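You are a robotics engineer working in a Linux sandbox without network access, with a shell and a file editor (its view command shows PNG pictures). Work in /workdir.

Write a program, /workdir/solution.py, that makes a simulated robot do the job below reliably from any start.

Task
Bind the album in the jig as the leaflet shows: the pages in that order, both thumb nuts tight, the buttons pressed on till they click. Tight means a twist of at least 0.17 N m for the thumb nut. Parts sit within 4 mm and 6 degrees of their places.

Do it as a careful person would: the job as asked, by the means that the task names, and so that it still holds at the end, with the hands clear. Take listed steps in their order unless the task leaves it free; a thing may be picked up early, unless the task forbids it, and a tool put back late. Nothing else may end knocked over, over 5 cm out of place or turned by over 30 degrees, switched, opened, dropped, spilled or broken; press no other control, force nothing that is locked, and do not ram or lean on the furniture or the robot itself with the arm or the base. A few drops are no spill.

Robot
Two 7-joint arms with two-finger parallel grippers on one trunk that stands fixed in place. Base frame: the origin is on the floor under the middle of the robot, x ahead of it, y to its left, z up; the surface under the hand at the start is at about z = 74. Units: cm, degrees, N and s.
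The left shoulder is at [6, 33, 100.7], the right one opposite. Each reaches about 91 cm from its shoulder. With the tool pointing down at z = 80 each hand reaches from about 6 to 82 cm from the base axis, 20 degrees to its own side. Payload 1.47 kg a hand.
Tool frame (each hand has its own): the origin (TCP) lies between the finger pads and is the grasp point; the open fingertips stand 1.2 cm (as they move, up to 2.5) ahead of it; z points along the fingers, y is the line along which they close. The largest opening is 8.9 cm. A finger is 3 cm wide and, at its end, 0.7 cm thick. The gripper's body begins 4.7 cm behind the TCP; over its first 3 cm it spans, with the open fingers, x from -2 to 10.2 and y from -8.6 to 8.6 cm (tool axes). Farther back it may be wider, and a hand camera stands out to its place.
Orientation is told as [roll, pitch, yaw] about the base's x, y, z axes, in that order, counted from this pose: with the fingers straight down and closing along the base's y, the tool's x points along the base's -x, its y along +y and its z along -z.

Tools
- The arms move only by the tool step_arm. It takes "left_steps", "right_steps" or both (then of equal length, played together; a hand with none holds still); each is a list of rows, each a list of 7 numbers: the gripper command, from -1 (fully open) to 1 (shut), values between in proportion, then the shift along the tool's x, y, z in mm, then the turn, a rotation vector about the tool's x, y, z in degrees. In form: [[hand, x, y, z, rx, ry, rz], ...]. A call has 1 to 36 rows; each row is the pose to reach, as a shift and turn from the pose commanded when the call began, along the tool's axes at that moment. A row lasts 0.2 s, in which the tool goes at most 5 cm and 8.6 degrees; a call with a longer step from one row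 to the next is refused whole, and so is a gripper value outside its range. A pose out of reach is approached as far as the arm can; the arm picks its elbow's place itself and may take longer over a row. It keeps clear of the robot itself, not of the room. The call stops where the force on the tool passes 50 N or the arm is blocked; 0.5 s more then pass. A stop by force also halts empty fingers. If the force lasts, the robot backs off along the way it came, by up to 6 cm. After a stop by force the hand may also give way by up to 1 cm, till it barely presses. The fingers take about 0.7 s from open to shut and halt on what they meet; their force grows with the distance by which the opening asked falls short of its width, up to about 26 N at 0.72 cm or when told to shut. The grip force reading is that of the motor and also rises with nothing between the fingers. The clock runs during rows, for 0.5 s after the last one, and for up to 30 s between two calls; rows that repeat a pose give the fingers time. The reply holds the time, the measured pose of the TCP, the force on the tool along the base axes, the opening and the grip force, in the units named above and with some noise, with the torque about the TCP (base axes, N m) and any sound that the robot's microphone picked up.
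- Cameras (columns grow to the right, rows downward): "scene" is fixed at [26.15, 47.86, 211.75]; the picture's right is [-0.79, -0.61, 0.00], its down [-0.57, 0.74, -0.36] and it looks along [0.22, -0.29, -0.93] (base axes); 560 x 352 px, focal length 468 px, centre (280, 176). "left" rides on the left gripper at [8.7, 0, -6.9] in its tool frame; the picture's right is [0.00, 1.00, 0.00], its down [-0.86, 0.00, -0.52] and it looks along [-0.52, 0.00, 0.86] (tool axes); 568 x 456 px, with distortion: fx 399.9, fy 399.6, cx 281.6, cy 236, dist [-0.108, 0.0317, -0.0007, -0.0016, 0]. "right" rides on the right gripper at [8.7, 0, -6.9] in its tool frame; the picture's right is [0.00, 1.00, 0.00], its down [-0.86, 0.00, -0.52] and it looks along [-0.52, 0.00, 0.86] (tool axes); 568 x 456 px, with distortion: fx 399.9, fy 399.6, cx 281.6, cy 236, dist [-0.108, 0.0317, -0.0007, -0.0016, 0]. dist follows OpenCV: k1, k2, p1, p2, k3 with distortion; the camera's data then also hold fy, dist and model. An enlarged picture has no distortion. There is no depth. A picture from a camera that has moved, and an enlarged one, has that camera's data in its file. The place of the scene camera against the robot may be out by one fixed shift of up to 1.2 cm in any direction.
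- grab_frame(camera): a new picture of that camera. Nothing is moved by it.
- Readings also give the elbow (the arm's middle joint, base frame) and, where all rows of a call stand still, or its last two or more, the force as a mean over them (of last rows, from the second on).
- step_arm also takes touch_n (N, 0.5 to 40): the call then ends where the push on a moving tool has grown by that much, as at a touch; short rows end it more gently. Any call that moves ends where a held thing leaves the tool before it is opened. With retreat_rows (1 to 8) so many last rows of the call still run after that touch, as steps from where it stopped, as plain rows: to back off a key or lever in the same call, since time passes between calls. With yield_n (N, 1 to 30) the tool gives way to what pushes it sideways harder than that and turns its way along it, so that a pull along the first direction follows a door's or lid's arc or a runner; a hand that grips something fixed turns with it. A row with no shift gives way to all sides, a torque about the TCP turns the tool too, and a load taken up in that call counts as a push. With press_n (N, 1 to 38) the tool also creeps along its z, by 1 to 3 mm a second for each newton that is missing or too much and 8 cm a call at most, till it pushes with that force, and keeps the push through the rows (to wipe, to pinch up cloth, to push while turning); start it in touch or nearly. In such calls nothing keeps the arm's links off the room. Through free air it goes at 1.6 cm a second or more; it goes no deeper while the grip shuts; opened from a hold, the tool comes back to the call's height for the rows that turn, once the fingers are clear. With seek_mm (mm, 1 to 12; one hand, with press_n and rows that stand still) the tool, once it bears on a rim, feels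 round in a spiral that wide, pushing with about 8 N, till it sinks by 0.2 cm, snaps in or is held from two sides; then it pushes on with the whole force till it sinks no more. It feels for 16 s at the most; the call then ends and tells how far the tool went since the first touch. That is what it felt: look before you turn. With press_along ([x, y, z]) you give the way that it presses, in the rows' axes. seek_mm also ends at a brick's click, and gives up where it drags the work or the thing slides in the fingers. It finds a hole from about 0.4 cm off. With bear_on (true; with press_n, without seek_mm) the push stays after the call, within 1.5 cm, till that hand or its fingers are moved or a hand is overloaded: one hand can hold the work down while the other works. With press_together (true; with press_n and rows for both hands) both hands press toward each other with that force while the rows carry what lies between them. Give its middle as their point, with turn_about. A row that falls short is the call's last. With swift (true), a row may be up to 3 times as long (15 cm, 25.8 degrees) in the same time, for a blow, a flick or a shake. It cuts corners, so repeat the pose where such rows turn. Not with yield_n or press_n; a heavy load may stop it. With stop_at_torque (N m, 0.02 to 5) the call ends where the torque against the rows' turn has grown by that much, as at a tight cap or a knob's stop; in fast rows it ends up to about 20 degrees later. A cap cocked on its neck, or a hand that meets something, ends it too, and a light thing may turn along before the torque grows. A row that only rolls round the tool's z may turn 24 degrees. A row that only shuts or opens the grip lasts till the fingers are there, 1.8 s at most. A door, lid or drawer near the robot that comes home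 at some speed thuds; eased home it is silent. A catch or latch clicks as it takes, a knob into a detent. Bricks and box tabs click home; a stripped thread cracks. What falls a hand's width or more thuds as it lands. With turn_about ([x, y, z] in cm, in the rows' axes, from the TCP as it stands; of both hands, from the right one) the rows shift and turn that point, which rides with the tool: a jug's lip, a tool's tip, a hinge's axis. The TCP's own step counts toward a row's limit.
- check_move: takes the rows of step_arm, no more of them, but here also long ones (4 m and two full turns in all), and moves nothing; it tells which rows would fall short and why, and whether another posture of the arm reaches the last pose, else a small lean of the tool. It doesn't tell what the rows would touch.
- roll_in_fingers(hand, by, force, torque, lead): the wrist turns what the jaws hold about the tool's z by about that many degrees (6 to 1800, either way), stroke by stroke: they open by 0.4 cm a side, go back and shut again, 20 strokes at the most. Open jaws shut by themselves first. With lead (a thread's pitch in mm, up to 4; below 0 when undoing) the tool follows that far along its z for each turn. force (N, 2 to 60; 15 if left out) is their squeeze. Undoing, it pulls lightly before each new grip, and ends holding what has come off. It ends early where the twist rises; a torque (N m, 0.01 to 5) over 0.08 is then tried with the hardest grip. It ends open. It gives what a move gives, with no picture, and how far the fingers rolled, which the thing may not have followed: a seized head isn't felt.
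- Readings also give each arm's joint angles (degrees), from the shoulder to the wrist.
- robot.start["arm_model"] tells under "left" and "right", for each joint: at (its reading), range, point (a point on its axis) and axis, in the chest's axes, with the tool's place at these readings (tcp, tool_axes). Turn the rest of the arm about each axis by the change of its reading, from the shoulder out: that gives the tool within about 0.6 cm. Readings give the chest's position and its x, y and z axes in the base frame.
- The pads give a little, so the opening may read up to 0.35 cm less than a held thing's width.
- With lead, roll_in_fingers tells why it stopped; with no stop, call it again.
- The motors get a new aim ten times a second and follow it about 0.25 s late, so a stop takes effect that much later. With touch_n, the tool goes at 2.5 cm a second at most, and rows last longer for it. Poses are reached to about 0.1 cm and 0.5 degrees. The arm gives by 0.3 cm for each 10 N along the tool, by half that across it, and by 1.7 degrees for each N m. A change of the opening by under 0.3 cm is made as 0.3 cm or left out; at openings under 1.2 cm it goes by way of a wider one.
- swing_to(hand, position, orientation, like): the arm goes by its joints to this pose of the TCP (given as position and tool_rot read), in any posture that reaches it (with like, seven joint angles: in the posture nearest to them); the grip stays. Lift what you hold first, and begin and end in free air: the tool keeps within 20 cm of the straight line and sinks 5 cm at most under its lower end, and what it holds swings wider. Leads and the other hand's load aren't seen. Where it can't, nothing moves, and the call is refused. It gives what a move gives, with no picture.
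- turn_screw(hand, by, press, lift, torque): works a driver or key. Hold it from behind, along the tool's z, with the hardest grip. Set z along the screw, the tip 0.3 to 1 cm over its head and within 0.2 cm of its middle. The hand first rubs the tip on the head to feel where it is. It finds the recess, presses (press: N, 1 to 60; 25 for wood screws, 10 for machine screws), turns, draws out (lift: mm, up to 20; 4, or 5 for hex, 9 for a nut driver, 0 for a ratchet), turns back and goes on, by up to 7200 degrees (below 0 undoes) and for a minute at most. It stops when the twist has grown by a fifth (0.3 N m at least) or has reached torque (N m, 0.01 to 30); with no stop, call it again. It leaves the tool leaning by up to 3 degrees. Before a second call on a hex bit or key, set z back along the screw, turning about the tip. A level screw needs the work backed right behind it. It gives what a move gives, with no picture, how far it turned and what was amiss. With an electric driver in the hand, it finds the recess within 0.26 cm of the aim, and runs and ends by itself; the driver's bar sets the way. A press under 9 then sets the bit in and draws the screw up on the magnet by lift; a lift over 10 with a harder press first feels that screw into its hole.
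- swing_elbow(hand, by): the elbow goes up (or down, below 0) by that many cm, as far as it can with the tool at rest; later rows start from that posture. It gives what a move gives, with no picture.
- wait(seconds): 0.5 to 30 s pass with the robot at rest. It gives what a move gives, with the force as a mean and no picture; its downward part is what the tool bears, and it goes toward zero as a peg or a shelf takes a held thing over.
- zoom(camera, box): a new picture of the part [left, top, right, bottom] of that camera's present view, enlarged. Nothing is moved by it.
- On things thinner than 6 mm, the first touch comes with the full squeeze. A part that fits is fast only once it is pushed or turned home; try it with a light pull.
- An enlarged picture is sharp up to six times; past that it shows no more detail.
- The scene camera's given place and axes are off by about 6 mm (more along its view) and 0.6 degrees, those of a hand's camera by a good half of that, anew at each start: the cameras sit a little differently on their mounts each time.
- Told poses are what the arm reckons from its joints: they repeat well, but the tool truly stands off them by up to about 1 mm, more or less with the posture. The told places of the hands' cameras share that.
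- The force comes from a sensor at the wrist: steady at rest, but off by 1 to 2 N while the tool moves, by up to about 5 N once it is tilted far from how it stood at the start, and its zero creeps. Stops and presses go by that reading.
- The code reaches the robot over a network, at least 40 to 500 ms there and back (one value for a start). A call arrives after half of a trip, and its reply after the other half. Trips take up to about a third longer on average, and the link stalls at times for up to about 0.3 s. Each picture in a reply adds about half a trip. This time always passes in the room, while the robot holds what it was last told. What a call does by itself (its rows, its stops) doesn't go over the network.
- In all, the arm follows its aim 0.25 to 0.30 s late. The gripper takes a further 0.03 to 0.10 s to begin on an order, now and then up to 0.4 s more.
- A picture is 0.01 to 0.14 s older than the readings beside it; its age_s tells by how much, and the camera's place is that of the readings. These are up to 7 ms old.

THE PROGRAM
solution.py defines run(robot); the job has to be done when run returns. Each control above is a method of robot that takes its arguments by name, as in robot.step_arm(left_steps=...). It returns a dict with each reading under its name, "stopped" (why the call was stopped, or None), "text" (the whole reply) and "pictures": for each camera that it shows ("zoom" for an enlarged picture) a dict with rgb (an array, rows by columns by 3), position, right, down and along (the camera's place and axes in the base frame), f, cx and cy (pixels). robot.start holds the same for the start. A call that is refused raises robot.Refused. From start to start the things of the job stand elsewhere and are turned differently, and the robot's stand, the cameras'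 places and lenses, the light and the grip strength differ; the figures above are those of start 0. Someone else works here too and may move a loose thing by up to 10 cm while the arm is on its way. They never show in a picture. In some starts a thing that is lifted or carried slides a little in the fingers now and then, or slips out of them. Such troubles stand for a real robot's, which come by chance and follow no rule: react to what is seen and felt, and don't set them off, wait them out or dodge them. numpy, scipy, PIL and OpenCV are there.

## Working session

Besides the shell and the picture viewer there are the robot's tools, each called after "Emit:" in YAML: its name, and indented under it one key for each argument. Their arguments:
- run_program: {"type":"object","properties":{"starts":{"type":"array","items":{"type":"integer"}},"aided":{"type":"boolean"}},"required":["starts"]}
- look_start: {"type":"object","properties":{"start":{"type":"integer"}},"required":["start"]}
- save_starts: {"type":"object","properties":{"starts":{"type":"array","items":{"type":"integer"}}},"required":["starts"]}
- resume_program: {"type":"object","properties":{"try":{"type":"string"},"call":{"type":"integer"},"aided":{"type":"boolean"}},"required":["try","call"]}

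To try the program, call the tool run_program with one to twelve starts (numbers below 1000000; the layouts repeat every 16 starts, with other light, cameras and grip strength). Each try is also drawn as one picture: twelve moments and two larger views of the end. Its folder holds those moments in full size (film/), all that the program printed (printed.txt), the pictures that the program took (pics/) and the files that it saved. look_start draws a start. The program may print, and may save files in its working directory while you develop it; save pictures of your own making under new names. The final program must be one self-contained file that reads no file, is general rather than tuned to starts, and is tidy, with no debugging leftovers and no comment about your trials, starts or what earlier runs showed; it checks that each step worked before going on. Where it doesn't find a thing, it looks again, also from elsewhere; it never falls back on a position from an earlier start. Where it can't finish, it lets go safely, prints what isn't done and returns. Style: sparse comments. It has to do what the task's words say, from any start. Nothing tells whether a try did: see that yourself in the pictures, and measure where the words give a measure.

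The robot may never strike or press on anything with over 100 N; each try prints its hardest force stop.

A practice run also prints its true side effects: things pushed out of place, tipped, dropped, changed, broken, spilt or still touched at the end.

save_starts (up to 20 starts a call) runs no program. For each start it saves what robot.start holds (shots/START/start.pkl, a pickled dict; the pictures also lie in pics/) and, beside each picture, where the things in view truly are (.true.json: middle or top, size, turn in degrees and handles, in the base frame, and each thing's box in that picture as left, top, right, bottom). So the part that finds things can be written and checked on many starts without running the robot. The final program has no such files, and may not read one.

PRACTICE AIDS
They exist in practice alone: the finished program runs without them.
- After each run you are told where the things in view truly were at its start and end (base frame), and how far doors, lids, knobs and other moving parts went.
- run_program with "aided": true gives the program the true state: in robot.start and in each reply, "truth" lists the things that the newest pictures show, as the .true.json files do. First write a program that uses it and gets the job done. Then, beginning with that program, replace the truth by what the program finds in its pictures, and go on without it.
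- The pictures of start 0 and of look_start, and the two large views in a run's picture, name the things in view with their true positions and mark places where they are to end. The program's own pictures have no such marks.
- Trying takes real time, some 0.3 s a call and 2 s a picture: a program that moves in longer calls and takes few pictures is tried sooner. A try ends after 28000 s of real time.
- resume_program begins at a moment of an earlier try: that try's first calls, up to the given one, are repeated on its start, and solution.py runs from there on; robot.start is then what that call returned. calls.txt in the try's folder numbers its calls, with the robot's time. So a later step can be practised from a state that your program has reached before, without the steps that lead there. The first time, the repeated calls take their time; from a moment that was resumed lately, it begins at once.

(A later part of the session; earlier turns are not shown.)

Emit:
run_program:
  starts: [64,65,66,67,71,72,69,74,76,77,81,89]
  aided: true

```text
start 64: the program ran to its end; ended at 1299 s after 511 calls; force stops 0; side effects: none; picture: runs/031_start64/film.png
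truly, at the start (base frame, cm): binding jig middle [63.3, 12.7, 74.7], turned -4.0 degrees; brown back cover middle [66.0, 47.2, 77.8], turned -90.0 degrees; spacer strip middle [54.4, 32.8, 75.5], turned 0.0 degrees; yellow album page middle [55.4, -17.8, 75.1], turned -90.0 degrees; spacer strip middle [60.2, 32.8, 75.5], turned 0.0 degrees; teal album page middle [55.4, 47.2, 75.1], turned -90.0 degrees; spacer strip middle [66.0, 32.8, 75.5], turned 0.0 degrees; red album page middle [76.6, 47.2, 75.1], turned -90.0 degrees; spacer strip middle [71.8, 32.8, 75.5], turned 0.0 degrees; blue album page middle [76.6, -17.8, 75.1], turned -90.0 degrees; spacer strip middle [77.6, 32.8, 75.5], turned 0.0 degrees; purple front cover middle [66.0, -17.8, 75.1], turned -90.0 degrees; thumb nut middle [55.3, -6.9, 75.2], turned -176.0 degrees; thumb nut middle [73.5, -7.2, 75.2], turned 88.0 degrees; pink snap button middle [72.0, -3.5, 75.6], turned 90.0 degrees; green snap button middle [67.0, -3.5, 75.6], turned 90.0 degrees
truly, at the end (base frame, cm): binding jig middle [63.3, 12.7, 74.7], turned -4.0 degrees; brown back cover middle [63.2, 12.7, 78.0], turned -4.0 degrees; red album page middle [63.2, 12.8, 78.2], turned -4.0 degrees; blue album page middle [63.2, 12.8, 79.2], turned -4.0 degrees; purple front cover middle [63.2, 12.8, 80.2], turned -4.0 degrees; thumb nut middle [57.6, 16.2, 80.7], turned 170.0 degrees; thumb nut middle [57.1, 10.2, 80.7], turned 94.0 degrees; pink snap button middle [67.9, 15.4, 80.5], turned 69.0 degrees; green snap button middle [67.7, 12.4, 80.5], turned -37.0 degrees; orange snap button middle [67.5, 9.4, 80.5], turned 136.0 degrees; yellow t-shirt middle [62.3, -39.1, 77.2], its own corners (two of the hem, then the upper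 outer ends) [[54.4, -39.5, 74.1], [61.6, -38.7, 74.1], [67.2, -48.9, 74.1], [56.8, -31.4, 74.1]], the middle of its top edge [70.7, -41.4, 74.5], 21% lying open; spacer tray middle [66.0, 41.0, 74.6], turned -90.0 degrees; album tray middle [66.0, -13.1, 74.6], turned -90.0 degrees; orange napkin middle [64.5, 70.0, 76.6], its own corners [[62.0, 76.9, 75.8], [49.6, 65.6, 74.0], [74.4, 64.9, 79.3], [73.3, 72.8, 74.0]], 29% lying open
calls 511 real 3006 s | sim 1298.8 8blue:fit_part@195 10purple:fit_part@252 11thumb:fit_part@290 11thumb:play@292 13orange:fit_part@364 13orange:play@366 13orange:take@383 13orange:fit_part@412 14green:play@445 15pink:fit_part@473 15pink:play@475 15pink:fit_part@490

start 65: the program ran to its end; ended at 1396 s after 507 calls; force stops 0; side effects: none; picture: runs/031_start65/film.png
truly, at the start (base frame, cm): binding jig middle [58.6, 0.8, 74.7], turned -5.0 degrees; brown back cover middle [66.0, 37.2, 77.8], turned -90.0 degrees; spacer strip middle [54.4, 22.8, 75.5], turned 0.0 degrees; yellow album page middle [54.3, -28.7, 75.1], turned -87.0 degrees; spacer strip middle [60.2, 22.8, 75.5], turned 0.0 degrees; teal album page middle [55.4, 37.2, 75.1], turned -90.0 degrees; spacer strip middle [66.0, 22.8, 75.5], turned 0.0 degrees; red album page middle [76.6, 37.2, 75.1], turned -90.0 degrees; spacer strip middle [71.8, 22.8, 75.5], turned 0.0 degrees; blue album page middle [75.5, -27.7, 75.1], turned -87.0 degrees; spacer strip middle [77.6, 22.8, 75.5], turned 0.0 degrees; purple front cover middle [64.9, -28.2, 75.1], turned -87.0 degrees; thumb nut middle [56.3, -17.5, 75.2], turned -176.0 degrees; thumb nut middle [61.3, -16.8, 75.2], turned 47.0 degrees; pink snap button middle [70.2, -13.6,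 75.6], turned 93.0 degrees; green snap button middle [65.2, -13.9, 75.6], turned 93.0 degrees
truly, at the end (base frame, cm): binding jig middle [58.6, 0.8, 74.7], turned -5.0 degrees; brown back cover middle [58.5, 0.9, 78.0], turned -5.0 degrees; yellow album page middle [58.5, 0.9, 76.4], turned -4.0 degrees; teal album page middle [58.6, 0.9, 77.3], turned -5.0 degrees; red album page middle [58.5, 0.9, 78.2], turned -5.0 degrees; blue album page middle [58.5, 1.0, 79.2], turned -5.0 degrees; purple front cover middle [58.5, 0.9, 80.2], turned -5.0 degrees; thumb nut middle [52.9, 4.4, 80.7], turned 135.0 degrees; thumb nut middle [52.4, -1.6, 80.7], turned -40.0 degrees; pink snap button middle [63.2, 3.5, 80.5], turned -51.0 degrees; green snap button middle [63.0, 0.5, 80.5], turned 160.0 degrees; orange snap button middle [62.8, -2.4, 80.5], turned 121.0 degrees; yellow t-shirt middle [62.3, -49.0, 77.2], its own corners (two of the hem, then the upper outer ends) [[54.4, -49.5, 74.1], [61.6, -48.7, 74.1], [67.3, -58.9, 74.1], [56.8, -41.4, 74.1]], the middle of its top edge [70.7, -51.3, 74.5], 21% lying open; spacer tray middle [66.0, 31.0, 74.6], turned -90.0 degrees; album tray middle [64.7, -23.4, 74.6], turned -87.0 degrees; orange napkin middle [64.4, 60.0, 76.6], its own corners [[62.0, 66.9, 75.8], [49.6, 55.6, 74.0], [74.3, 55.0, 79.3], [73.2, 62.8, 74.0]], 29% lying open
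calls 507 real 3106 s | sim 1396.0 3spacer:play@115 11thumb:play@297 11thumb:fit_part@310 13orange:fit_part@382 15pink:play@430 15pink:fit_part@454 15pink:fit_part@487

start 66: the program ran to its end; ended at 1381 s after 562 calls; force stops 0; side effects: none; picture: runs/031_start66/film.png
truly, at the start (base frame, cm): binding jig middle [57.2, -0.8, 74.7], turned -87.0 degrees; brown back cover middle [66.0, 32.2, 77.8], turned -90.0 degrees; spacer strip middle [54.4, 17.8, 75.5], turned 0.0 degrees; yellow album page middle [54.4, -34.1, 75.1], turned -92.0 degrees; spacer strip middle [60.2, 17.8, 75.5], turned 0.0 degrees; teal album page middle [55.4, 32.2, 75.1], turned -90.0 degrees; spacer strip middle [66.0, 17.8, 75.5], turned 0.0 degrees; red album page middle [76.6, 32.2, 75.1], turned -90.0 degrees; spacer strip middle [71.8, 17.8, 75.5], turned 0.0 degrees; blue album page middle [75.6, -34.8, 75.1], turned -92.0 degrees; spacer strip middle [77.6, 17.8, 75.5], turned 0.0 degrees; purple front cover middle [65.0, -34.4, 75.1], turned -92.0 degrees; thumb nut middle [54.2, -14.2, 74.6], turned -144.0 degrees; thumb nut middle [71.6, -13.8, 74.6], turned 178.0 degrees; pink snap button middle [71.5, -20.3, 75.6], turned 88.0 degrees; green snap button middle [66.5, -20.2, 75.6], turned 88.0 degrees
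truly, at the end (base frame, cm): binding jig middle [57.2, -0.8, 74.7], turned -87.0 degrees; brown back cover middle [57.2, -0.7, 78.0], turned -87.0 degrees; spacer strip middle [57.0, 5.2, 79.3], turned 93.0 degrees; yellow album page middle [57.2, -0.7, 76.3], turned -87.0 degrees; spacer strip middle [57.0, 5.1, 78.4], turned 93.0 degrees; teal album page middle [57.3, -0.8, 77.3], turned -87.0 degrees; spacer strip middle [57.0, 5.1, 77.4], turned 93.0 degrees; red album page middle [57.4, -0.7, 78.2], turned -86.0 degrees; spacer strip middle [57.0, 5.2, 76.5], turned 93.0 degrees; blue album page middle [57.3, -0.7, 79.2], turned -87.0 degrees; spacer strip middle [56.9, 5.2, 75.5], turned 93.0 degrees; purple front cover middle [57.3, -0.7, 80.2], turned -87.0 degrees; thumb nut middle [59.9, 5.3, 80.7], turned 88.0 degrees; thumb nut middle [53.9, 5.0, 80.7], turned 91.0 degrees; pink snap button middle [60.5, -5.1, 80.5], turned 76.0 degrees; green snap button middle [57.5, -5.2, 80.5], turned 75.0 degrees
calls 562 real 3198 s | sim 1381.4 0brown:play@52 3spacer:play@124 6red:play@191 6red:fit_part@201 7spacer:play@234 7spacer:take@243 7spacer:take@258 7spacer:take@271 7spacer:fit_part@283 11thumb:play@383 11thumb:fit_part@406 12thumb:fit_part@438 12thumb:play@440 12thumb:fit_part@472

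start 67: the program ran to its end; ended at 1311 s after 503 calls; force stops 0; side effects: none; picture: runs/031_start67/film.png
truly, at the start (base frame, cm): binding jig middle [65.1, 8.3, 74.7], turned 84.0 degrees; brown back cover middle [61.0, 42.2, 77.8], turned -90.0 degrees; spacer strip middle [49.4, 27.8, 75.5], turned 0.0 degrees; yellow album page middle [50.4, -22.8, 75.1], turned -90.0 degrees; spacer strip middle [55.2, 27.8, 75.5], turned 0.0 degrees; teal album page middle [50.4, 42.2, 75.1], turned -90.0 degrees; spacer strip middle [61.0, 27.8, 75.5], turned 0.0 degrees; red album page middle [71.6, 42.2, 75.1], turned -90.0 degrees; spacer strip middle [66.8, 27.8, 75.5], turned 0.0 degrees; blue album page middle [71.6, -22.8, 75.1], turned -90.0 degrees; spacer strip middle [72.6, 27.8, 75.5], turned 0.0 degrees; purple front cover middle [61.0, -22.8, 75.1], turned -90.0 degrees; thumb nut middle [52.2, -6.1, 75.2], turned -140.0 degrees; thumb nut middle [57.3, -8.9, 75.2], turned 28.0 degrees; pink snap button middle [67.0, -8.5, 75.6], turned 90.0 degrees; green snap button middle [62.0, -8.5, 75.6], turned 90.0 degrees
truly, at the end (base frame, cm): binding jig middle [65.1, 8.3, 74.7], turned 84.0 degrees; brown back cover middle [65.0, 8.4, 78.0], turned 85.0 degrees; yellow album page middle [65.0, 8.4, 76.3], turned 84.0 degrees; teal album page middle [65.0, 8.4, 77.3], turned 84.0 degrees; red album page middle [65.0, 8.4, 78.2], turned 84.0 degrees; blue album page middle [65.1, 8.4, 79.2], turned 85.0 degrees; purple front cover middle [65.0, 8.4, 80.2], turned 84.0 degrees; thumb nut middle [61.5, 2.8, 80.7], turned 168.0 degrees; thumb nut middle [67.5, 2.2, 80.7], turned -26.0 degrees; pink snap button middle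 [62.5, 13.2, 80.5], turned 103.0 degrees; green snap button middle [65.5, 12.9, 80.5], turned 114.0 degrees; orange snap button middle [68.5, 12.6, 80.5], turned 99.0 degrees; yellow t-shirt middle [57.3, -44.1, 77.2], its own corners (two of the hem, then the upper outer ends) [[49.4, -44.5, 74.1], [56.6, -43.7, 74.1], [62.2, -53.9, 74.1], [51.8, -36.4, 74.1]], the middle of its top edge [65.7, -46.4, 74.5], 21% lying open; spacer tray middle [61.0, 36.0, 74.6], turned -90.0 degrees; album tray middle [61.0, -18.0, 74.6], turned -90.0 degrees; orange napkin middle [59.5, 65.0, 76.6], its own corners [[57.0, 71.9, 75.8], [44.6, 60.6, 74.0], [69.4, 59.9, 79.3], [68.3, 67.8, 74.0]], 29% lying open
calls 503 real 2960 s | sim 1310.6 8blue:fit_part@217 10purple:fit_part@274 11thumb:play@311 11thumb:fit_part@342 13orange:fit_part@412 15pink:fit_part@465 15pink:play@467 15pink:fit_part@476

start 71: the program ran to its end; ended at 2431 s after 847 calls; force stops 0; side effects: none; picture: runs/031_start71/film.png
truly, at the start (base frame, cm): binding jig middle [59.0, 8.5, 74.7], turned -90.0 degrees; brown back cover middle [60.6, 42.1, 77.8], turned -90.0 degrees; spacer strip middle [49.1, 27.6, 75.5], turned 0.0 degrees; yellow album page middle [50.4, -22.8, 75.1], turned -90.0 degrees; spacer strip middle [54.9, 27.7, 75.5], turned 0.0 degrees; teal album page middle [50.0, 42.0, 75.1], turned -90.0 degrees; spacer strip middle [60.7, 27.7, 75.5], turned 0.0 degrees; red album page middle [71.2, 42.2, 75.1], turned -90.0 degrees; spacer strip middle [66.5, 27.7, 75.5], turned 0.0 degrees; blue album page middle [71.6, -22.8, 75.1], turned -90.0 degrees; spacer strip middle [72.3, 27.8, 75.5], turned 0.0 degrees; purple front cover middle [61.0, -22.8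, 75.1], turned -90.0 degrees; thumb nut middle [49.5, -8.5, 75.2], turned 90.0 degrees; thumb nut middle [55.5, -8.5, 75.2], turned 90.0 degrees; pink snap button middle [67.0, -8.5, 75.6], turned 90.0 degrees; green snap button middle [62.0, -8.5, 75.6], turned 90.0 degrees
truly, at the end (base frame, cm): binding jig middle [59.0, 8.5, 74.7], turned -90.0 degrees; brown back cover middle [58.9, 8.5, 78.0], turned 90.0 degrees; spacer strip middle [59.0, 2.6, 79.3], turned 90.0 degrees; yellow album page middle [58.9, 8.5, 76.3], turned 90.0 degrees; teal album page middle [58.9, 8.5, 77.3], turned 90.0 degrees; spacer strip middle [59.0, 2.6, 77.4], turned 90.0 degrees; red album page middle [59.0, 8.5, 78.2], turned 89.0 degrees; blue album page middle [58.9, 8.5, 79.2], turned 90.0 degrees; purple front cover middle [58.9, 8.5, 80.2], turned 89.0 degrees; thumb nut middle [55.9, 2.6, 80.7], turned 8.0 degrees; thumb nut middle [61.9, 2.6, 80.7], turned -51.0 degrees; pink snap button middle [67.0, -8.5, 75.6], turned 90.0 degrees; green snap button middle [56.9, 0.3, 75.6], turned -3.0 degrees; orange snap button middle [61.9, 13.0, 80.5], turned 116.0 degrees; yellow t-shirt middle [57.3, -44.0, 77.2], its own corners (two of the hem, then the upper outer ends) [[49.4, -44.5, 74.1], [56.6, -43.7, 74.1], [62.3, -53.9, 74.1], [51.8, -36.4, 74.1]], the middle of its top edge [65.7, -46.3, 74.5], 21% lying open; spacer tray middle [60.7, 35.9, 74.6], turned -90.0 degrees
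calls 847 real 4950 s | sim 2430.9 11thumb:play@283 11thumb:approach@299 11thumb:fit_part@313 11thumb:fit_part@346 12thumb:play@385 12thumb:fit_part@417 13orange:fit_part@463 14green:play@499 14green:approach@507 14green:approach@520 14green:search@582 14green:approach@591 14green:approach@604 14green:search@666 14green:approach@675 14green:approach@688 14green:search@750 14green:approach@759 14green:approach@772 14green:search@834 14green:approach@843 14green:install@843 ## Stopped: the green button could not be fitted. Not fitted: green button, pink button.

start 72: the program ran to its end; ended at 1152 s after 454 calls; force stops 0; side effects: none; picture: runs/031_start72/film.png
truly, at the start (base frame, cm): binding jig middle [52.3, 7.1, 74.7], turned 150.0 degrees; brown back cover middle [61.0, 42.2, 77.8], turned -90.0 degrees; spacer strip middle [49.4, 27.8, 75.5], turned 0.0 degrees; yellow album page middle [50.4, -22.8, 75.1], turned -90.0 degrees; spacer strip middle [55.2, 27.8, 75.5], turned 0.0 degrees; teal album page middle [50.4, 42.2, 75.1], turned -90.0 degrees; spacer strip middle [61.0, 27.8, 75.5], turned 0.0 degrees; red album page middle [71.6, 42.2, 75.1], turned -90.0 degrees; spacer strip middle [66.8, 27.8, 75.5], turned 0.0 degrees; blue album page middle [71.6, -22.8, 75.1], turned -90.0 degrees; spacer strip middle [72.6, 27.8, 75.5], turned 0.0 degrees; purple front cover middle [61.0, -22.8, 75.1], turned -90.0 degrees; thumb nut middle [49.5, -8.5, 75.2], turned 90.0 degrees; thumb nut middle [53.8, -9.5, 75.2], turned 84.0 degrees; pink snap button middle [67.0, -8.5, 75.6], turned 90.0 degrees; green snap button middle [62.0, -8.5, 75.6], turned 90.0 degrees
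truly, at the end (base frame, cm): binding jig middle [52.3, 7.1, 74.7], turned 150.0 degrees; brown back cover middle [52.3, 7.1, 78.0], turned -30.0 degrees; spacer strip middle [47.3, 10.1, 79.3], turned 150.0 degrees; yellow album page middle [52.3, 7.1, 76.4], turned -30.0 degrees; blue album page middle [52.4, 7.1, 79.2], turned -30.0 degrees; purple front cover middle [52.4, 7.1, 80.2], turned -30.0 degrees; thumb nut middle [48.7, 12.6, 80.7], turned 55.0 degrees; thumb nut middle [45.7, 7.5, 80.7], turned 53.0 degrees; pink snap button middle [57.8, 7.5, 80.5], turned 121.0 degrees; green snap button middle [56.3, 4.9, 80.5], turned 120.0 degrees; orange snap button middle [54.8, 2.3, 80.5], turned 134.0 degrees; yellow t-shirt middle [57.3, -44.0, 77.2], its own corners (two of the hem, then the upper outer ends) [[49.4, -44.5, 74.1], [56.6, -43.7, 74.1], [62.3, -53.9, 74.1], [51.8, -36.4, 74.1]], the middle of its top edge [65.7, -46.3, 74.5], 21% lying open; spacer tray middle [61.0, 36.0, 74.6], turned -90.0 degrees; album tray middle [61.0, -18.0, 74.6], turned -90.0 degrees; orange napkin middle [59.4, 65.0, 76.6], its own corners [[57.0, 71.9, 75.8], [44.6, 60.6, 74.0], [69.3, 60.0, 79.3], [68.2, 67.8, 74.0]], 29% lying open
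calls 454 real 2661 s | sim 1152.2 0brown:fit_part@50 0brown:play@66 4teal:fit_part@160 6red:fit_part@213 10purple:play@313

start 69: the program ran to its end; ended at 1259 s after 507 calls; force stops 0; side effects: none; picture: runs/031_start69/film.png
truly, at the start (base frame, cm): binding jig middle [59.0, 3.5, 74.7], turned -90.0 degrees; brown back cover middle [61.0, 37.2, 77.8], turned -90.0 degrees; spacer strip middle [49.4, 22.8, 75.5], turned 0.0 degrees; yellow album page middle [48.2, -28.1, 75.1], turned -93.0 degrees; spacer strip middle [55.2, 22.8, 75.5], turned 0.0 degrees; teal album page middle [50.4, 37.2, 75.1], turned -90.0 degrees; spacer strip middle [61.0, 22.8, 75.5], turned 0.0 degrees; red album page middle [71.6, 37.2, 75.1], turned -90.0 degrees; spacer strip middle [66.8, 22.8, 75.5], turned 0.0 degrees; blue album page middle [69.4, -29.3, 75.1], turned -93.0 degrees; spacer strip middle [72.6, 22.8, 75.5], turned 0.0 degrees; purple front cover middle [58.8, -28.7, 75.1], turned -93.0 degrees; thumb nut middle [65.1, -10.4, 74.9], turned 148.0 degrees; thumb nut middle [55.9, -9.8, 74.9], turned -81.0 degrees; pink snap button middle [65.6, -14.8, 75.6], turned 87.0 degrees; green snap button middle [60.6, -14.5, 75.6], turned 87.0 degrees
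truly, at the end (base frame, cm): binding jig middle [59.0, 3.5, 74.7], turned -90.0 degrees; brown back cover middle [59.1, 3.6, 78.0], turned -90.0 degrees; spacer strip middle [59.1, 9.5, 79.3], turned -90.0 degrees; yellow album page middle [59.1, 3.7, 76.3], turned -90.0 degrees; spacer strip middle [59.2, 9.5, 78.4], turned 90.0 degrees; teal album page middle [59.1, 3.6, 77.3], turned -90.0 degrees; spacer strip middle [59.1, 9.4, 77.4], turned 90.0 degrees; red album page middle [59.1, 3.5, 78.2], turned -90.0 degrees; spacer strip middle [59.2, 9.5, 76.5], turned 90.0 degrees; blue album page middle [59.1, 3.6, 79.2], turned -90.0 degrees; spacer strip middle [59.1, 9.5, 75.5], turned 90.0 degrees; purple front cover middle [59.2, 3.7, 80.2], turned -90.0 degrees; thumb nut middle [56.1, 9.5, 80.7], turned -17.0 degrees; thumb nut middle [62.1, 9.5, 80.7], turned 148.0 degrees; pink snap button middle [62.1, -0.8, 80.5], turned 151.0 degrees; green snap button middle [59.1, -0.8, 80.5], turned 71.0 degrees
calls 507 real 2825 s | sim 1259.2 11thumb:fit_part@282 11thumb:play@297 12thumb:play@330 12thumb:fit_part@345 12thumb:play@360 12thumb:fit_part@376 13orange:play@426 14green:play@456 15pink:play@485

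start 74: the program ran to its end; ended at 1929 s after 640 calls; force stops 0; side effects: none; picture: runs/031_start74/film.png
truly, at the start (base frame, cm): binding jig middle [52.9, 3.3, 74.7], turned 89.0 degrees; brown back cover middle [61.0, 37.2, 77.8], turned -90.0 degrees; spacer strip middle [49.4, 22.8, 75.5], turned 0.0 degrees; yellow album page middle [50.4, -27.8, 75.1], turned -90.0 degrees; spacer strip middle [55.2, 22.8, 75.5], turned 0.0 degrees; teal album page middle [50.4, 37.2, 75.1], turned -90.0 degrees; spacer strip middle [61.0, 22.8, 75.5], turned 0.0 degrees; red album page middle [71.6, 37.2, 75.1], turned -90.0 degrees; spacer strip middle [66.8, 22.8, 75.5], turned 0.0 degrees; blue album page middle [71.6, -27.8, 75.1], turned -90.0 degrees; spacer strip middle [72.6, 22.8, 75.5], turned 0.0 degrees; purple front cover middle [61.0, -27.8, 75.1], turned -90.0 degrees; thumb nut middle [48.2, -17.7, 75.2], turned -11.0 degrees; thumb nut middle [48.0, -9.1, 74.9], turned -111.0 degrees; pink snap button middle [67.0, -13.5, 75.6], turned 90.0 degrees; green snap button middle [62.0, -13.5, 75.6], turned 90.0 degrees
truly, at the end (base frame, cm): binding jig middle [52.9, 3.3, 74.7], turned 89.0 degrees; brown back cover middle [52.9, 3.4, 78.0], turned 88.0 degrees; yellow album page middle [52.9, 3.4, 76.4], turned 88.0 degrees; red album page middle [52.9, 3.4, 78.2], turned 88.0 degrees; purple front cover middle [52.9, 3.4, 80.2], turned 88.0 degrees; thumb nut middle [48.4, -1.9, 81.0], turned -98.0 degrees; thumb nut middle [55.7, -2.6, 80.7], turned -48.0 degrees; pink snap button middle [67.1, -13.5, 75.6], turned 91.0 degrees; green snap button middle [63.1, -13.9, 75.4], turned 95.0 degrees; orange snap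 button middle [72.0, -13.5, 75.6], turned 90.0 degrees; yellow t-shirt middle [57.3, -49.0, 77.2], its own corners (two of the hem, then the upper outer ends) [[49.4, -49.5, 74.1], [56.6, -48.7, 74.1], [62.3, -58.9, 74.1], [51.8, -41.4, 74.1]], the middle of its top edge [65.7, -51.3, 74.5], 21% lying open; spacer tray middle [61.0, 31.0, 74.6], turned -90.0 degrees; album tray middle [61.0, -23.0, 74.6], turned -90.0 degrees; orange napkin middle [59.4, 60.0, 76.6], its own corners [[57.0, 66.9, 75.8], [44.6, 55.6, 74.0], [69.3, 55.0, 79.3], [68.2, 62.8, 74.0]], 29% lying open
calls 640 real 3975 s | sim 1929.0 8blue:play@205 11thumb:play@292 11thumb:fit_part@305 11thumb:play@306 11thumb:approach@318 11thumb:approach@330 11thumb:approach@342 11thumb:take@357 11thumb:fit_part@373 12thumb:approach@421 12thumb:approach@425 12thumb:approach@453 12thumb:approach@461 12thumb:approach@489 12thumb:approach@517 12thumb:fit_part@577 12thumb:play@590 12thumb:approach@599 12thumb:approach@606 12thumb:approach@616 12thumb:approach@628 12thumb:plan_grasp@637 ## Stopped: the thumb nut is out of reach. Not fitted: thumb nut, orange button, green button, pink button.

start 76: the program ran to its end; ended at 1174 s after 475 calls; force stops 0; side effects: none; picture: runs/031_start76/film.png
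truly, at the start (base frame, cm): binding jig middle [66.0, 9.5, 74.7], turned -1.0 degrees; brown back cover middle [61.0, 42.2, 77.8], turned -90.0 degrees; spacer strip middle [49.4, 27.8, 75.5], turned 0.0 degrees; yellow album page middle [50.4, -22.8, 75.1], turned -90.0 degrees; spacer strip middle [55.2, 27.8, 75.5], turned 0.0 degrees; teal album page middle [50.4, 42.2, 75.1], turned -90.0 degrees; spacer strip middle [61.0, 27.8, 75.5], turned 0.0 degrees; red album page middle [71.6, 42.2, 75.1], turned -90.0 degrees; spacer strip middle [66.8, 27.8, 75.5], turned 0.0 degrees; blue album page middle [71.6, -22.8, 75.1], turned -90.0 degrees; spacer strip middle [72.6, 27.8, 75.5], turned 0.0 degrees; purple front cover middle [61.0, -22.8, 75.1], turned -90.0 degrees; thumb nut middle [59.3, -12.7, 75.2], turned 30.0 degrees; thumb nut middle [56.7, -4.0, 74.9], turned 172.0 degrees; pink snap button middle [67.0, -8.5, 75.6], turned 90.0 degrees; green snap button middle [62.0, -8.5, 75.6], turned 90.0 degrees
truly, at the end (base frame, cm): binding jig middle [66.0, 9.5, 74.7], turned -1.0 degrees; brown back cover middle [66.0, 9.6, 78.0], turned -1.0 degrees; red album page middle [66.0, 9.7, 78.2], turned -1.0 degrees; blue album page middle [66.0, 9.7, 79.2], turned -1.0 degrees; purple front cover middle [66.0, 9.6, 80.2], turned -1.0 degrees; thumb nut middle [60.0, 6.7, 80.7], turned -3.0 degrees; thumb nut middle [60.1, 12.7, 80.7], turned 10.0 degrees; pink snap button middle [70.5, 12.5, 80.5], turned 13.0 degrees; green snap button middle [70.5, 9.5, 80.5], turned 29.0 degrees; orange snap button middle [70.4, 6.6, 80.5], turned 14.0 degrees; yellow t-shirt middle [57.3, -44.0, 77.2], its own corners (two of the hem, then the upper outer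 ends) [[49.4, -44.5, 74.1], [56.6, -43.7, 74.1], [62.3, -53.9, 74.1], [51.8, -36.4, 74.1]], the middle of its top edge [65.7, -46.3, 74.5], 21% lying open; spacer tray middle [61.0, 36.0, 74.6], turned -90.0 degrees; album tray middle [61.0, -18.0, 74.6], turned -90.0 degrees; orange napkin middle [59.4, 65.0, 76.6], its own corners [[57.0, 71.9, 75.8], [44.6, 60.6, 74.0], [69.3, 60.0, 79.3], [68.2, 67.8, 74.0]], 29% lying open
calls 475 real 2759 s | sim 1174.1 0brown:play@56 8blue:fit_part@219 9spacer:play@256 10purple:fit_part@288 10purple:play@290 12thumb:fit_part@349 13orange:fit_part@395 15pink:fit_part@449

start 77: the program ran to its end; ended at 1729 s after 714 calls; force stops 0; side effects: none; picture: runs/031_start77/film.png
truly, at the start (base frame, cm): binding jig middle [62.7, 11.9, 74.7], turned -172.0 degrees; brown back cover middle [61.0, 42.2, 77.8], turned -90.0 degrees; spacer strip middle [49.4, 27.8, 75.5], turned 0.0 degrees; yellow album page middle [50.4, -22.8, 75.1], turned -90.0 degrees; spacer strip middle [55.2, 27.8, 75.5], turned 0.0 degrees; teal album page middle [50.4, 42.2, 75.1], turned -90.0 degrees; spacer strip middle [61.0, 27.8, 75.5], turned 0.0 degrees; red album page middle [71.6, 42.2, 75.1], turned -90.0 degrees; spacer strip middle [66.8, 27.8, 75.5], turned 0.0 degrees; blue album page middle [71.6, -22.8, 75.1], turned -90.0 degrees; spacer strip middle [72.6, 27.8, 75.5], turned 0.0 degrees; purple front cover middle [61.0, -22.8, 75.1], turned -90.0 degrees; thumb nut middle [64.2, -4.0, 74.9], turned -68.0 degrees; thumb nut middle [52.4, -3.9, 74.9], turned -140.0 degrees; pink snap button middle [67.0, -8.5, 75.6], turned 90.0 degrees; green snap button middle [62.0, -8.5, 75.6], turned 90.0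 degrees
truly, at the end (base frame, cm): binding jig middle [62.7, 11.9, 74.7], turned -172.0 degrees; brown back cover middle [62.6, 11.9, 78.0], turned 8.0 degrees; yellow album page middle [62.6, 11.9, 76.3], turned 8.0 degrees; teal album page middle [62.7, 11.9, 77.3], turned 7.0 degrees; red album page middle [62.7, 11.9, 78.2], turned 8.0 degrees; blue album page middle [62.7, 12.0, 79.2], turned 8.0 degrees; purple front cover middle [62.7, 12.0, 80.2], turned 8.0 degrees; thumb nut middle [56.4, 14.1, 80.7], turned -100.0 degrees; pink snap button middle [66.7, 15.6, 80.5], turned 9.0 degrees; green snap button middle [67.1, 12.6, 80.5], turned -7.0 degrees; yellow t-shirt middle [57.3, -44.0, 77.2], its own corners (two of the hem, then the upper outer ends) [[49.4, -44.5, 74.1], [56.6, -43.7, 74.1], [62.3, -53.9, 74.1], [51.8, -36.4, 74.1]], the middle of its top edge [65.7, -46.3, 74.5], 21% lying open; spacer tray middle [61.2, 37.0, 74.6], turned -92.0 degrees; album tray middle [61.0, -18.0, 74.6], turned -90.0 degrees; orange napkin middle [59.4, 65.0, 76.6], its own corners [[57.0, 71.9, 75.8], [44.6, 60.6, 74.0], [69.3, 60.0, 79.3], [68.2, 67.8, 74.0]], 29% lying open
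calls 714 real 3754 s | sim 1728.5 0brown:play@53 1spacer:play@83 3spacer:play@131 3spacer:take@139 3spacer:fit_part@148 5spacer:play@197 5spacer:take@208 5spacer:take@224 5spacer:take@244 5spacer:fit_part@258 6red:play@291 8blue:fit_part@338 8blue:play@340 10purple:fit_part@406 11thumb:fit_part@444 11thumb:play@446 11thumb:take@464 11thumb:take@481 11thumb:approach@491 11thumb:fit_part@506 11thumb:fit_part@539 12thumb:fit_part@575 13orange:fit_part@622 14green:play@657 15pink:fit_part@687

start 81: the program ran to its end; ended at 1318 s after 529 calls; force stops 0; side effects: none; picture: runs/031_start81/film.png
truly, at the start (base frame, cm): binding jig middle [58.6, 0.8, 74.7], turned -5.0 degrees; brown back cover middle [66.0, 37.2, 77.8], turned -90.0 degrees; spacer strip middle [54.4, 22.8, 75.5], turned 0.0 degrees; yellow album page middle [54.3, -28.7, 75.1], turned -87.0 degrees; spacer strip middle [60.2, 22.8, 75.5], turned 0.0 degrees; teal album page middle [55.4, 37.2, 75.1], turned -90.0 degrees; spacer strip middle [66.0, 22.8, 75.5], turned 0.0 degrees; red album page middle [76.6, 37.2, 75.1], turned -90.0 degrees; spacer strip middle [71.8, 22.8, 75.5], turned 0.0 degrees; blue album page middle [75.5, -27.7, 75.1], turned -87.0 degrees; spacer strip middle [77.6, 22.8, 75.5], turned 0.0 degrees; purple front cover middle [64.9, -28.2, 75.1], turned -87.0 degrees; thumb nut middle [56.3, -17.5, 75.2], turned -176.0 degrees; thumb nut middle [61.3, -16.8, 75.2], turned 47.0 degrees; pink snap button middle [70.2, -13.6, 75.6], turned 93.0 degrees; green snap button middle [65.2, -13.9, 75.6], turned 93.0 degrees
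truly, at the end (base frame, cm): binding jig middle [58.6, 0.8, 74.7], turned -5.0 degrees; brown back cover middle [58.6, 0.8, 78.0], turned -5.0 degrees; spacer strip middle [52.6, 1.4, 79.3], turned -6.0 degrees; yellow album page middle [58.5, 0.8, 76.4], turned -6.0 degrees; spacer strip middle [52.6, 1.4, 78.4], turned -5.0 degrees; teal album page middle [58.5, 0.8, 77.3], turned -5.0 degrees; spacer strip middle [52.6, 1.3, 77.4], turned -5.0 degrees; red album page middle [58.5, 0.8, 78.2], turned -6.0 degrees; spacer strip middle [52.6, 1.3, 76.5], turned -5.0 degrees; blue album page middle [58.5, 0.8, 79.2], turned -5.0 degrees; spacer strip middle [52.6, 1.4, 75.5], turned -5.0 degrees; purple front cover middle [58.5, 0.9, 80.2], turned -6.0 degrees; thumb nut middle [53.0, 4.4, 80.7], turned 125.0 degrees; thumb nut middle [52.4, -1.6, 80.7], turned -96.0 degrees; pink snap button middle [63.3, 3.4, 80.5], turned 161.0 degrees; green snap button middle [63.0, 0.4, 80.5], turned 75.0 degrees
calls 529 real 3034 s | sim 1318.1 11thumb:approach@278 11thumb:play@289 11thumb:take@303 11thumb:fit_part@330 12thumb:play@380 13orange:fit_part@430 13orange:play@432 13orange:fit_part@455 14green:play@491

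start 89: the program ran to its end; ended at 1331 s after 557 calls; force stops 0; side effects: none; picture: runs/031_start89/film.png
truly, at the start (base frame, cm): binding jig middle [62.9, 6.3, 74.7], turned 6.0 degrees; brown back cover middle [61.0, 42.2, 77.8], turned -90.0 degrees; spacer strip middle [49.4, 27.8, 75.5], turned 0.0 degrees; yellow album page middle [48.2, -23.6, 75.1], turned -94.0 degrees; spacer strip middle [55.2, 27.8, 75.5], turned 0.0 degrees; teal album page middle [50.4, 42.2, 75.1], turned -90.0 degrees; spacer strip middle [61.0, 27.8, 75.5], turned 0.0 degrees; red album page middle [71.6, 42.2, 75.1], turned -90.0 degrees; spacer strip middle [66.8, 27.8, 75.5], turned 0.0 degrees; blue album page middle [69.4, -24.9, 75.1], turned -94.0 degrees; spacer strip middle [72.6, 27.8, 75.5], turned 0.0 degrees; purple front cover middle [58.8, -24.2, 75.1], turned -94.0 degrees; thumb nut middle [48.2, -9.2, 75.2], turned 86.0 degrees; thumb nut middle [52.1, -13.1, 75.2], turned -112.0 degrees; pink snap button middle [65.7, -10.4, 75.6], turned 86.0 degrees; green snap button middle [60.7, -10.0, 75.6], turned 86.0 degrees
truly, at the end (base frame, cm): binding jig middle [62.9, 6.3, 74.7], turned 6.0 degrees; brown back cover middle [63.0, 6.2, 78.0], turned 6.0 degrees; spacer strip middle [57.2, 5.6, 79.3], turned -174.0 degrees; yellow album page middle [63.0, 6.3, 76.3], turned 6.0 degrees; spacer strip middle [57.1, 5.6, 78.3], turned 5.0 degrees; teal album page middle [63.0, 6.2, 77.2], turned 6.0 degrees; spacer strip middle [57.1, 5.6, 77.4], turned 6.0 degrees; red album page middle [63.0, 6.2, 78.2], turned 5.0 degrees; spacer strip middle [57.2, 5.7, 75.5], turned 6.0 degrees; blue album page middle [63.0, 6.3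, 79.1], turned 5.0 degrees; spacer strip middle [57.2, 5.7, 76.5], turned 6.0 degrees; purple front cover middle [63.1, 6.3, 80.1], turned 6.0 degrees; thumb nut middle [48.5, -9.1, 75.2], turned 86.0 degrees; thumb nut middle [52.5, -3.8, 74.6], turned 179.0 degrees; pink snap button middle [66.0, -10.3, 75.6], turned 86.0 degrees; green snap button middle [61.0, -9.9, 75.6], turned 86.0 degrees
calls 557 real 2776 s | sim 1330.7 1spacer:play@70 3spacer:play@125 3spacer:take@135 3spacer:take@144 3spacer:fit_part@158 4teal:play@201 5spacer:play@231 8blue:play@306 9spacer:play@341 9spacer:fit_part@351 10purple:play@388 11thumb:play@421 11thumb:take@440 11thumb:take@457 11thumb:take@465 11thumb:take@473 11thumb:take@485 11thumb:take@493 11thumb:take@501 11thumb:take@509 11thumb:take@517 11thumb:take@525 11thumb:take@537 11thumb:take@545 11thumb:take@553 11thumb:install@553 ## Stopped: the thumb nut could not be fitted. Not fitted: thumb nut, thumb nut, orange button, green button, pink button.
```

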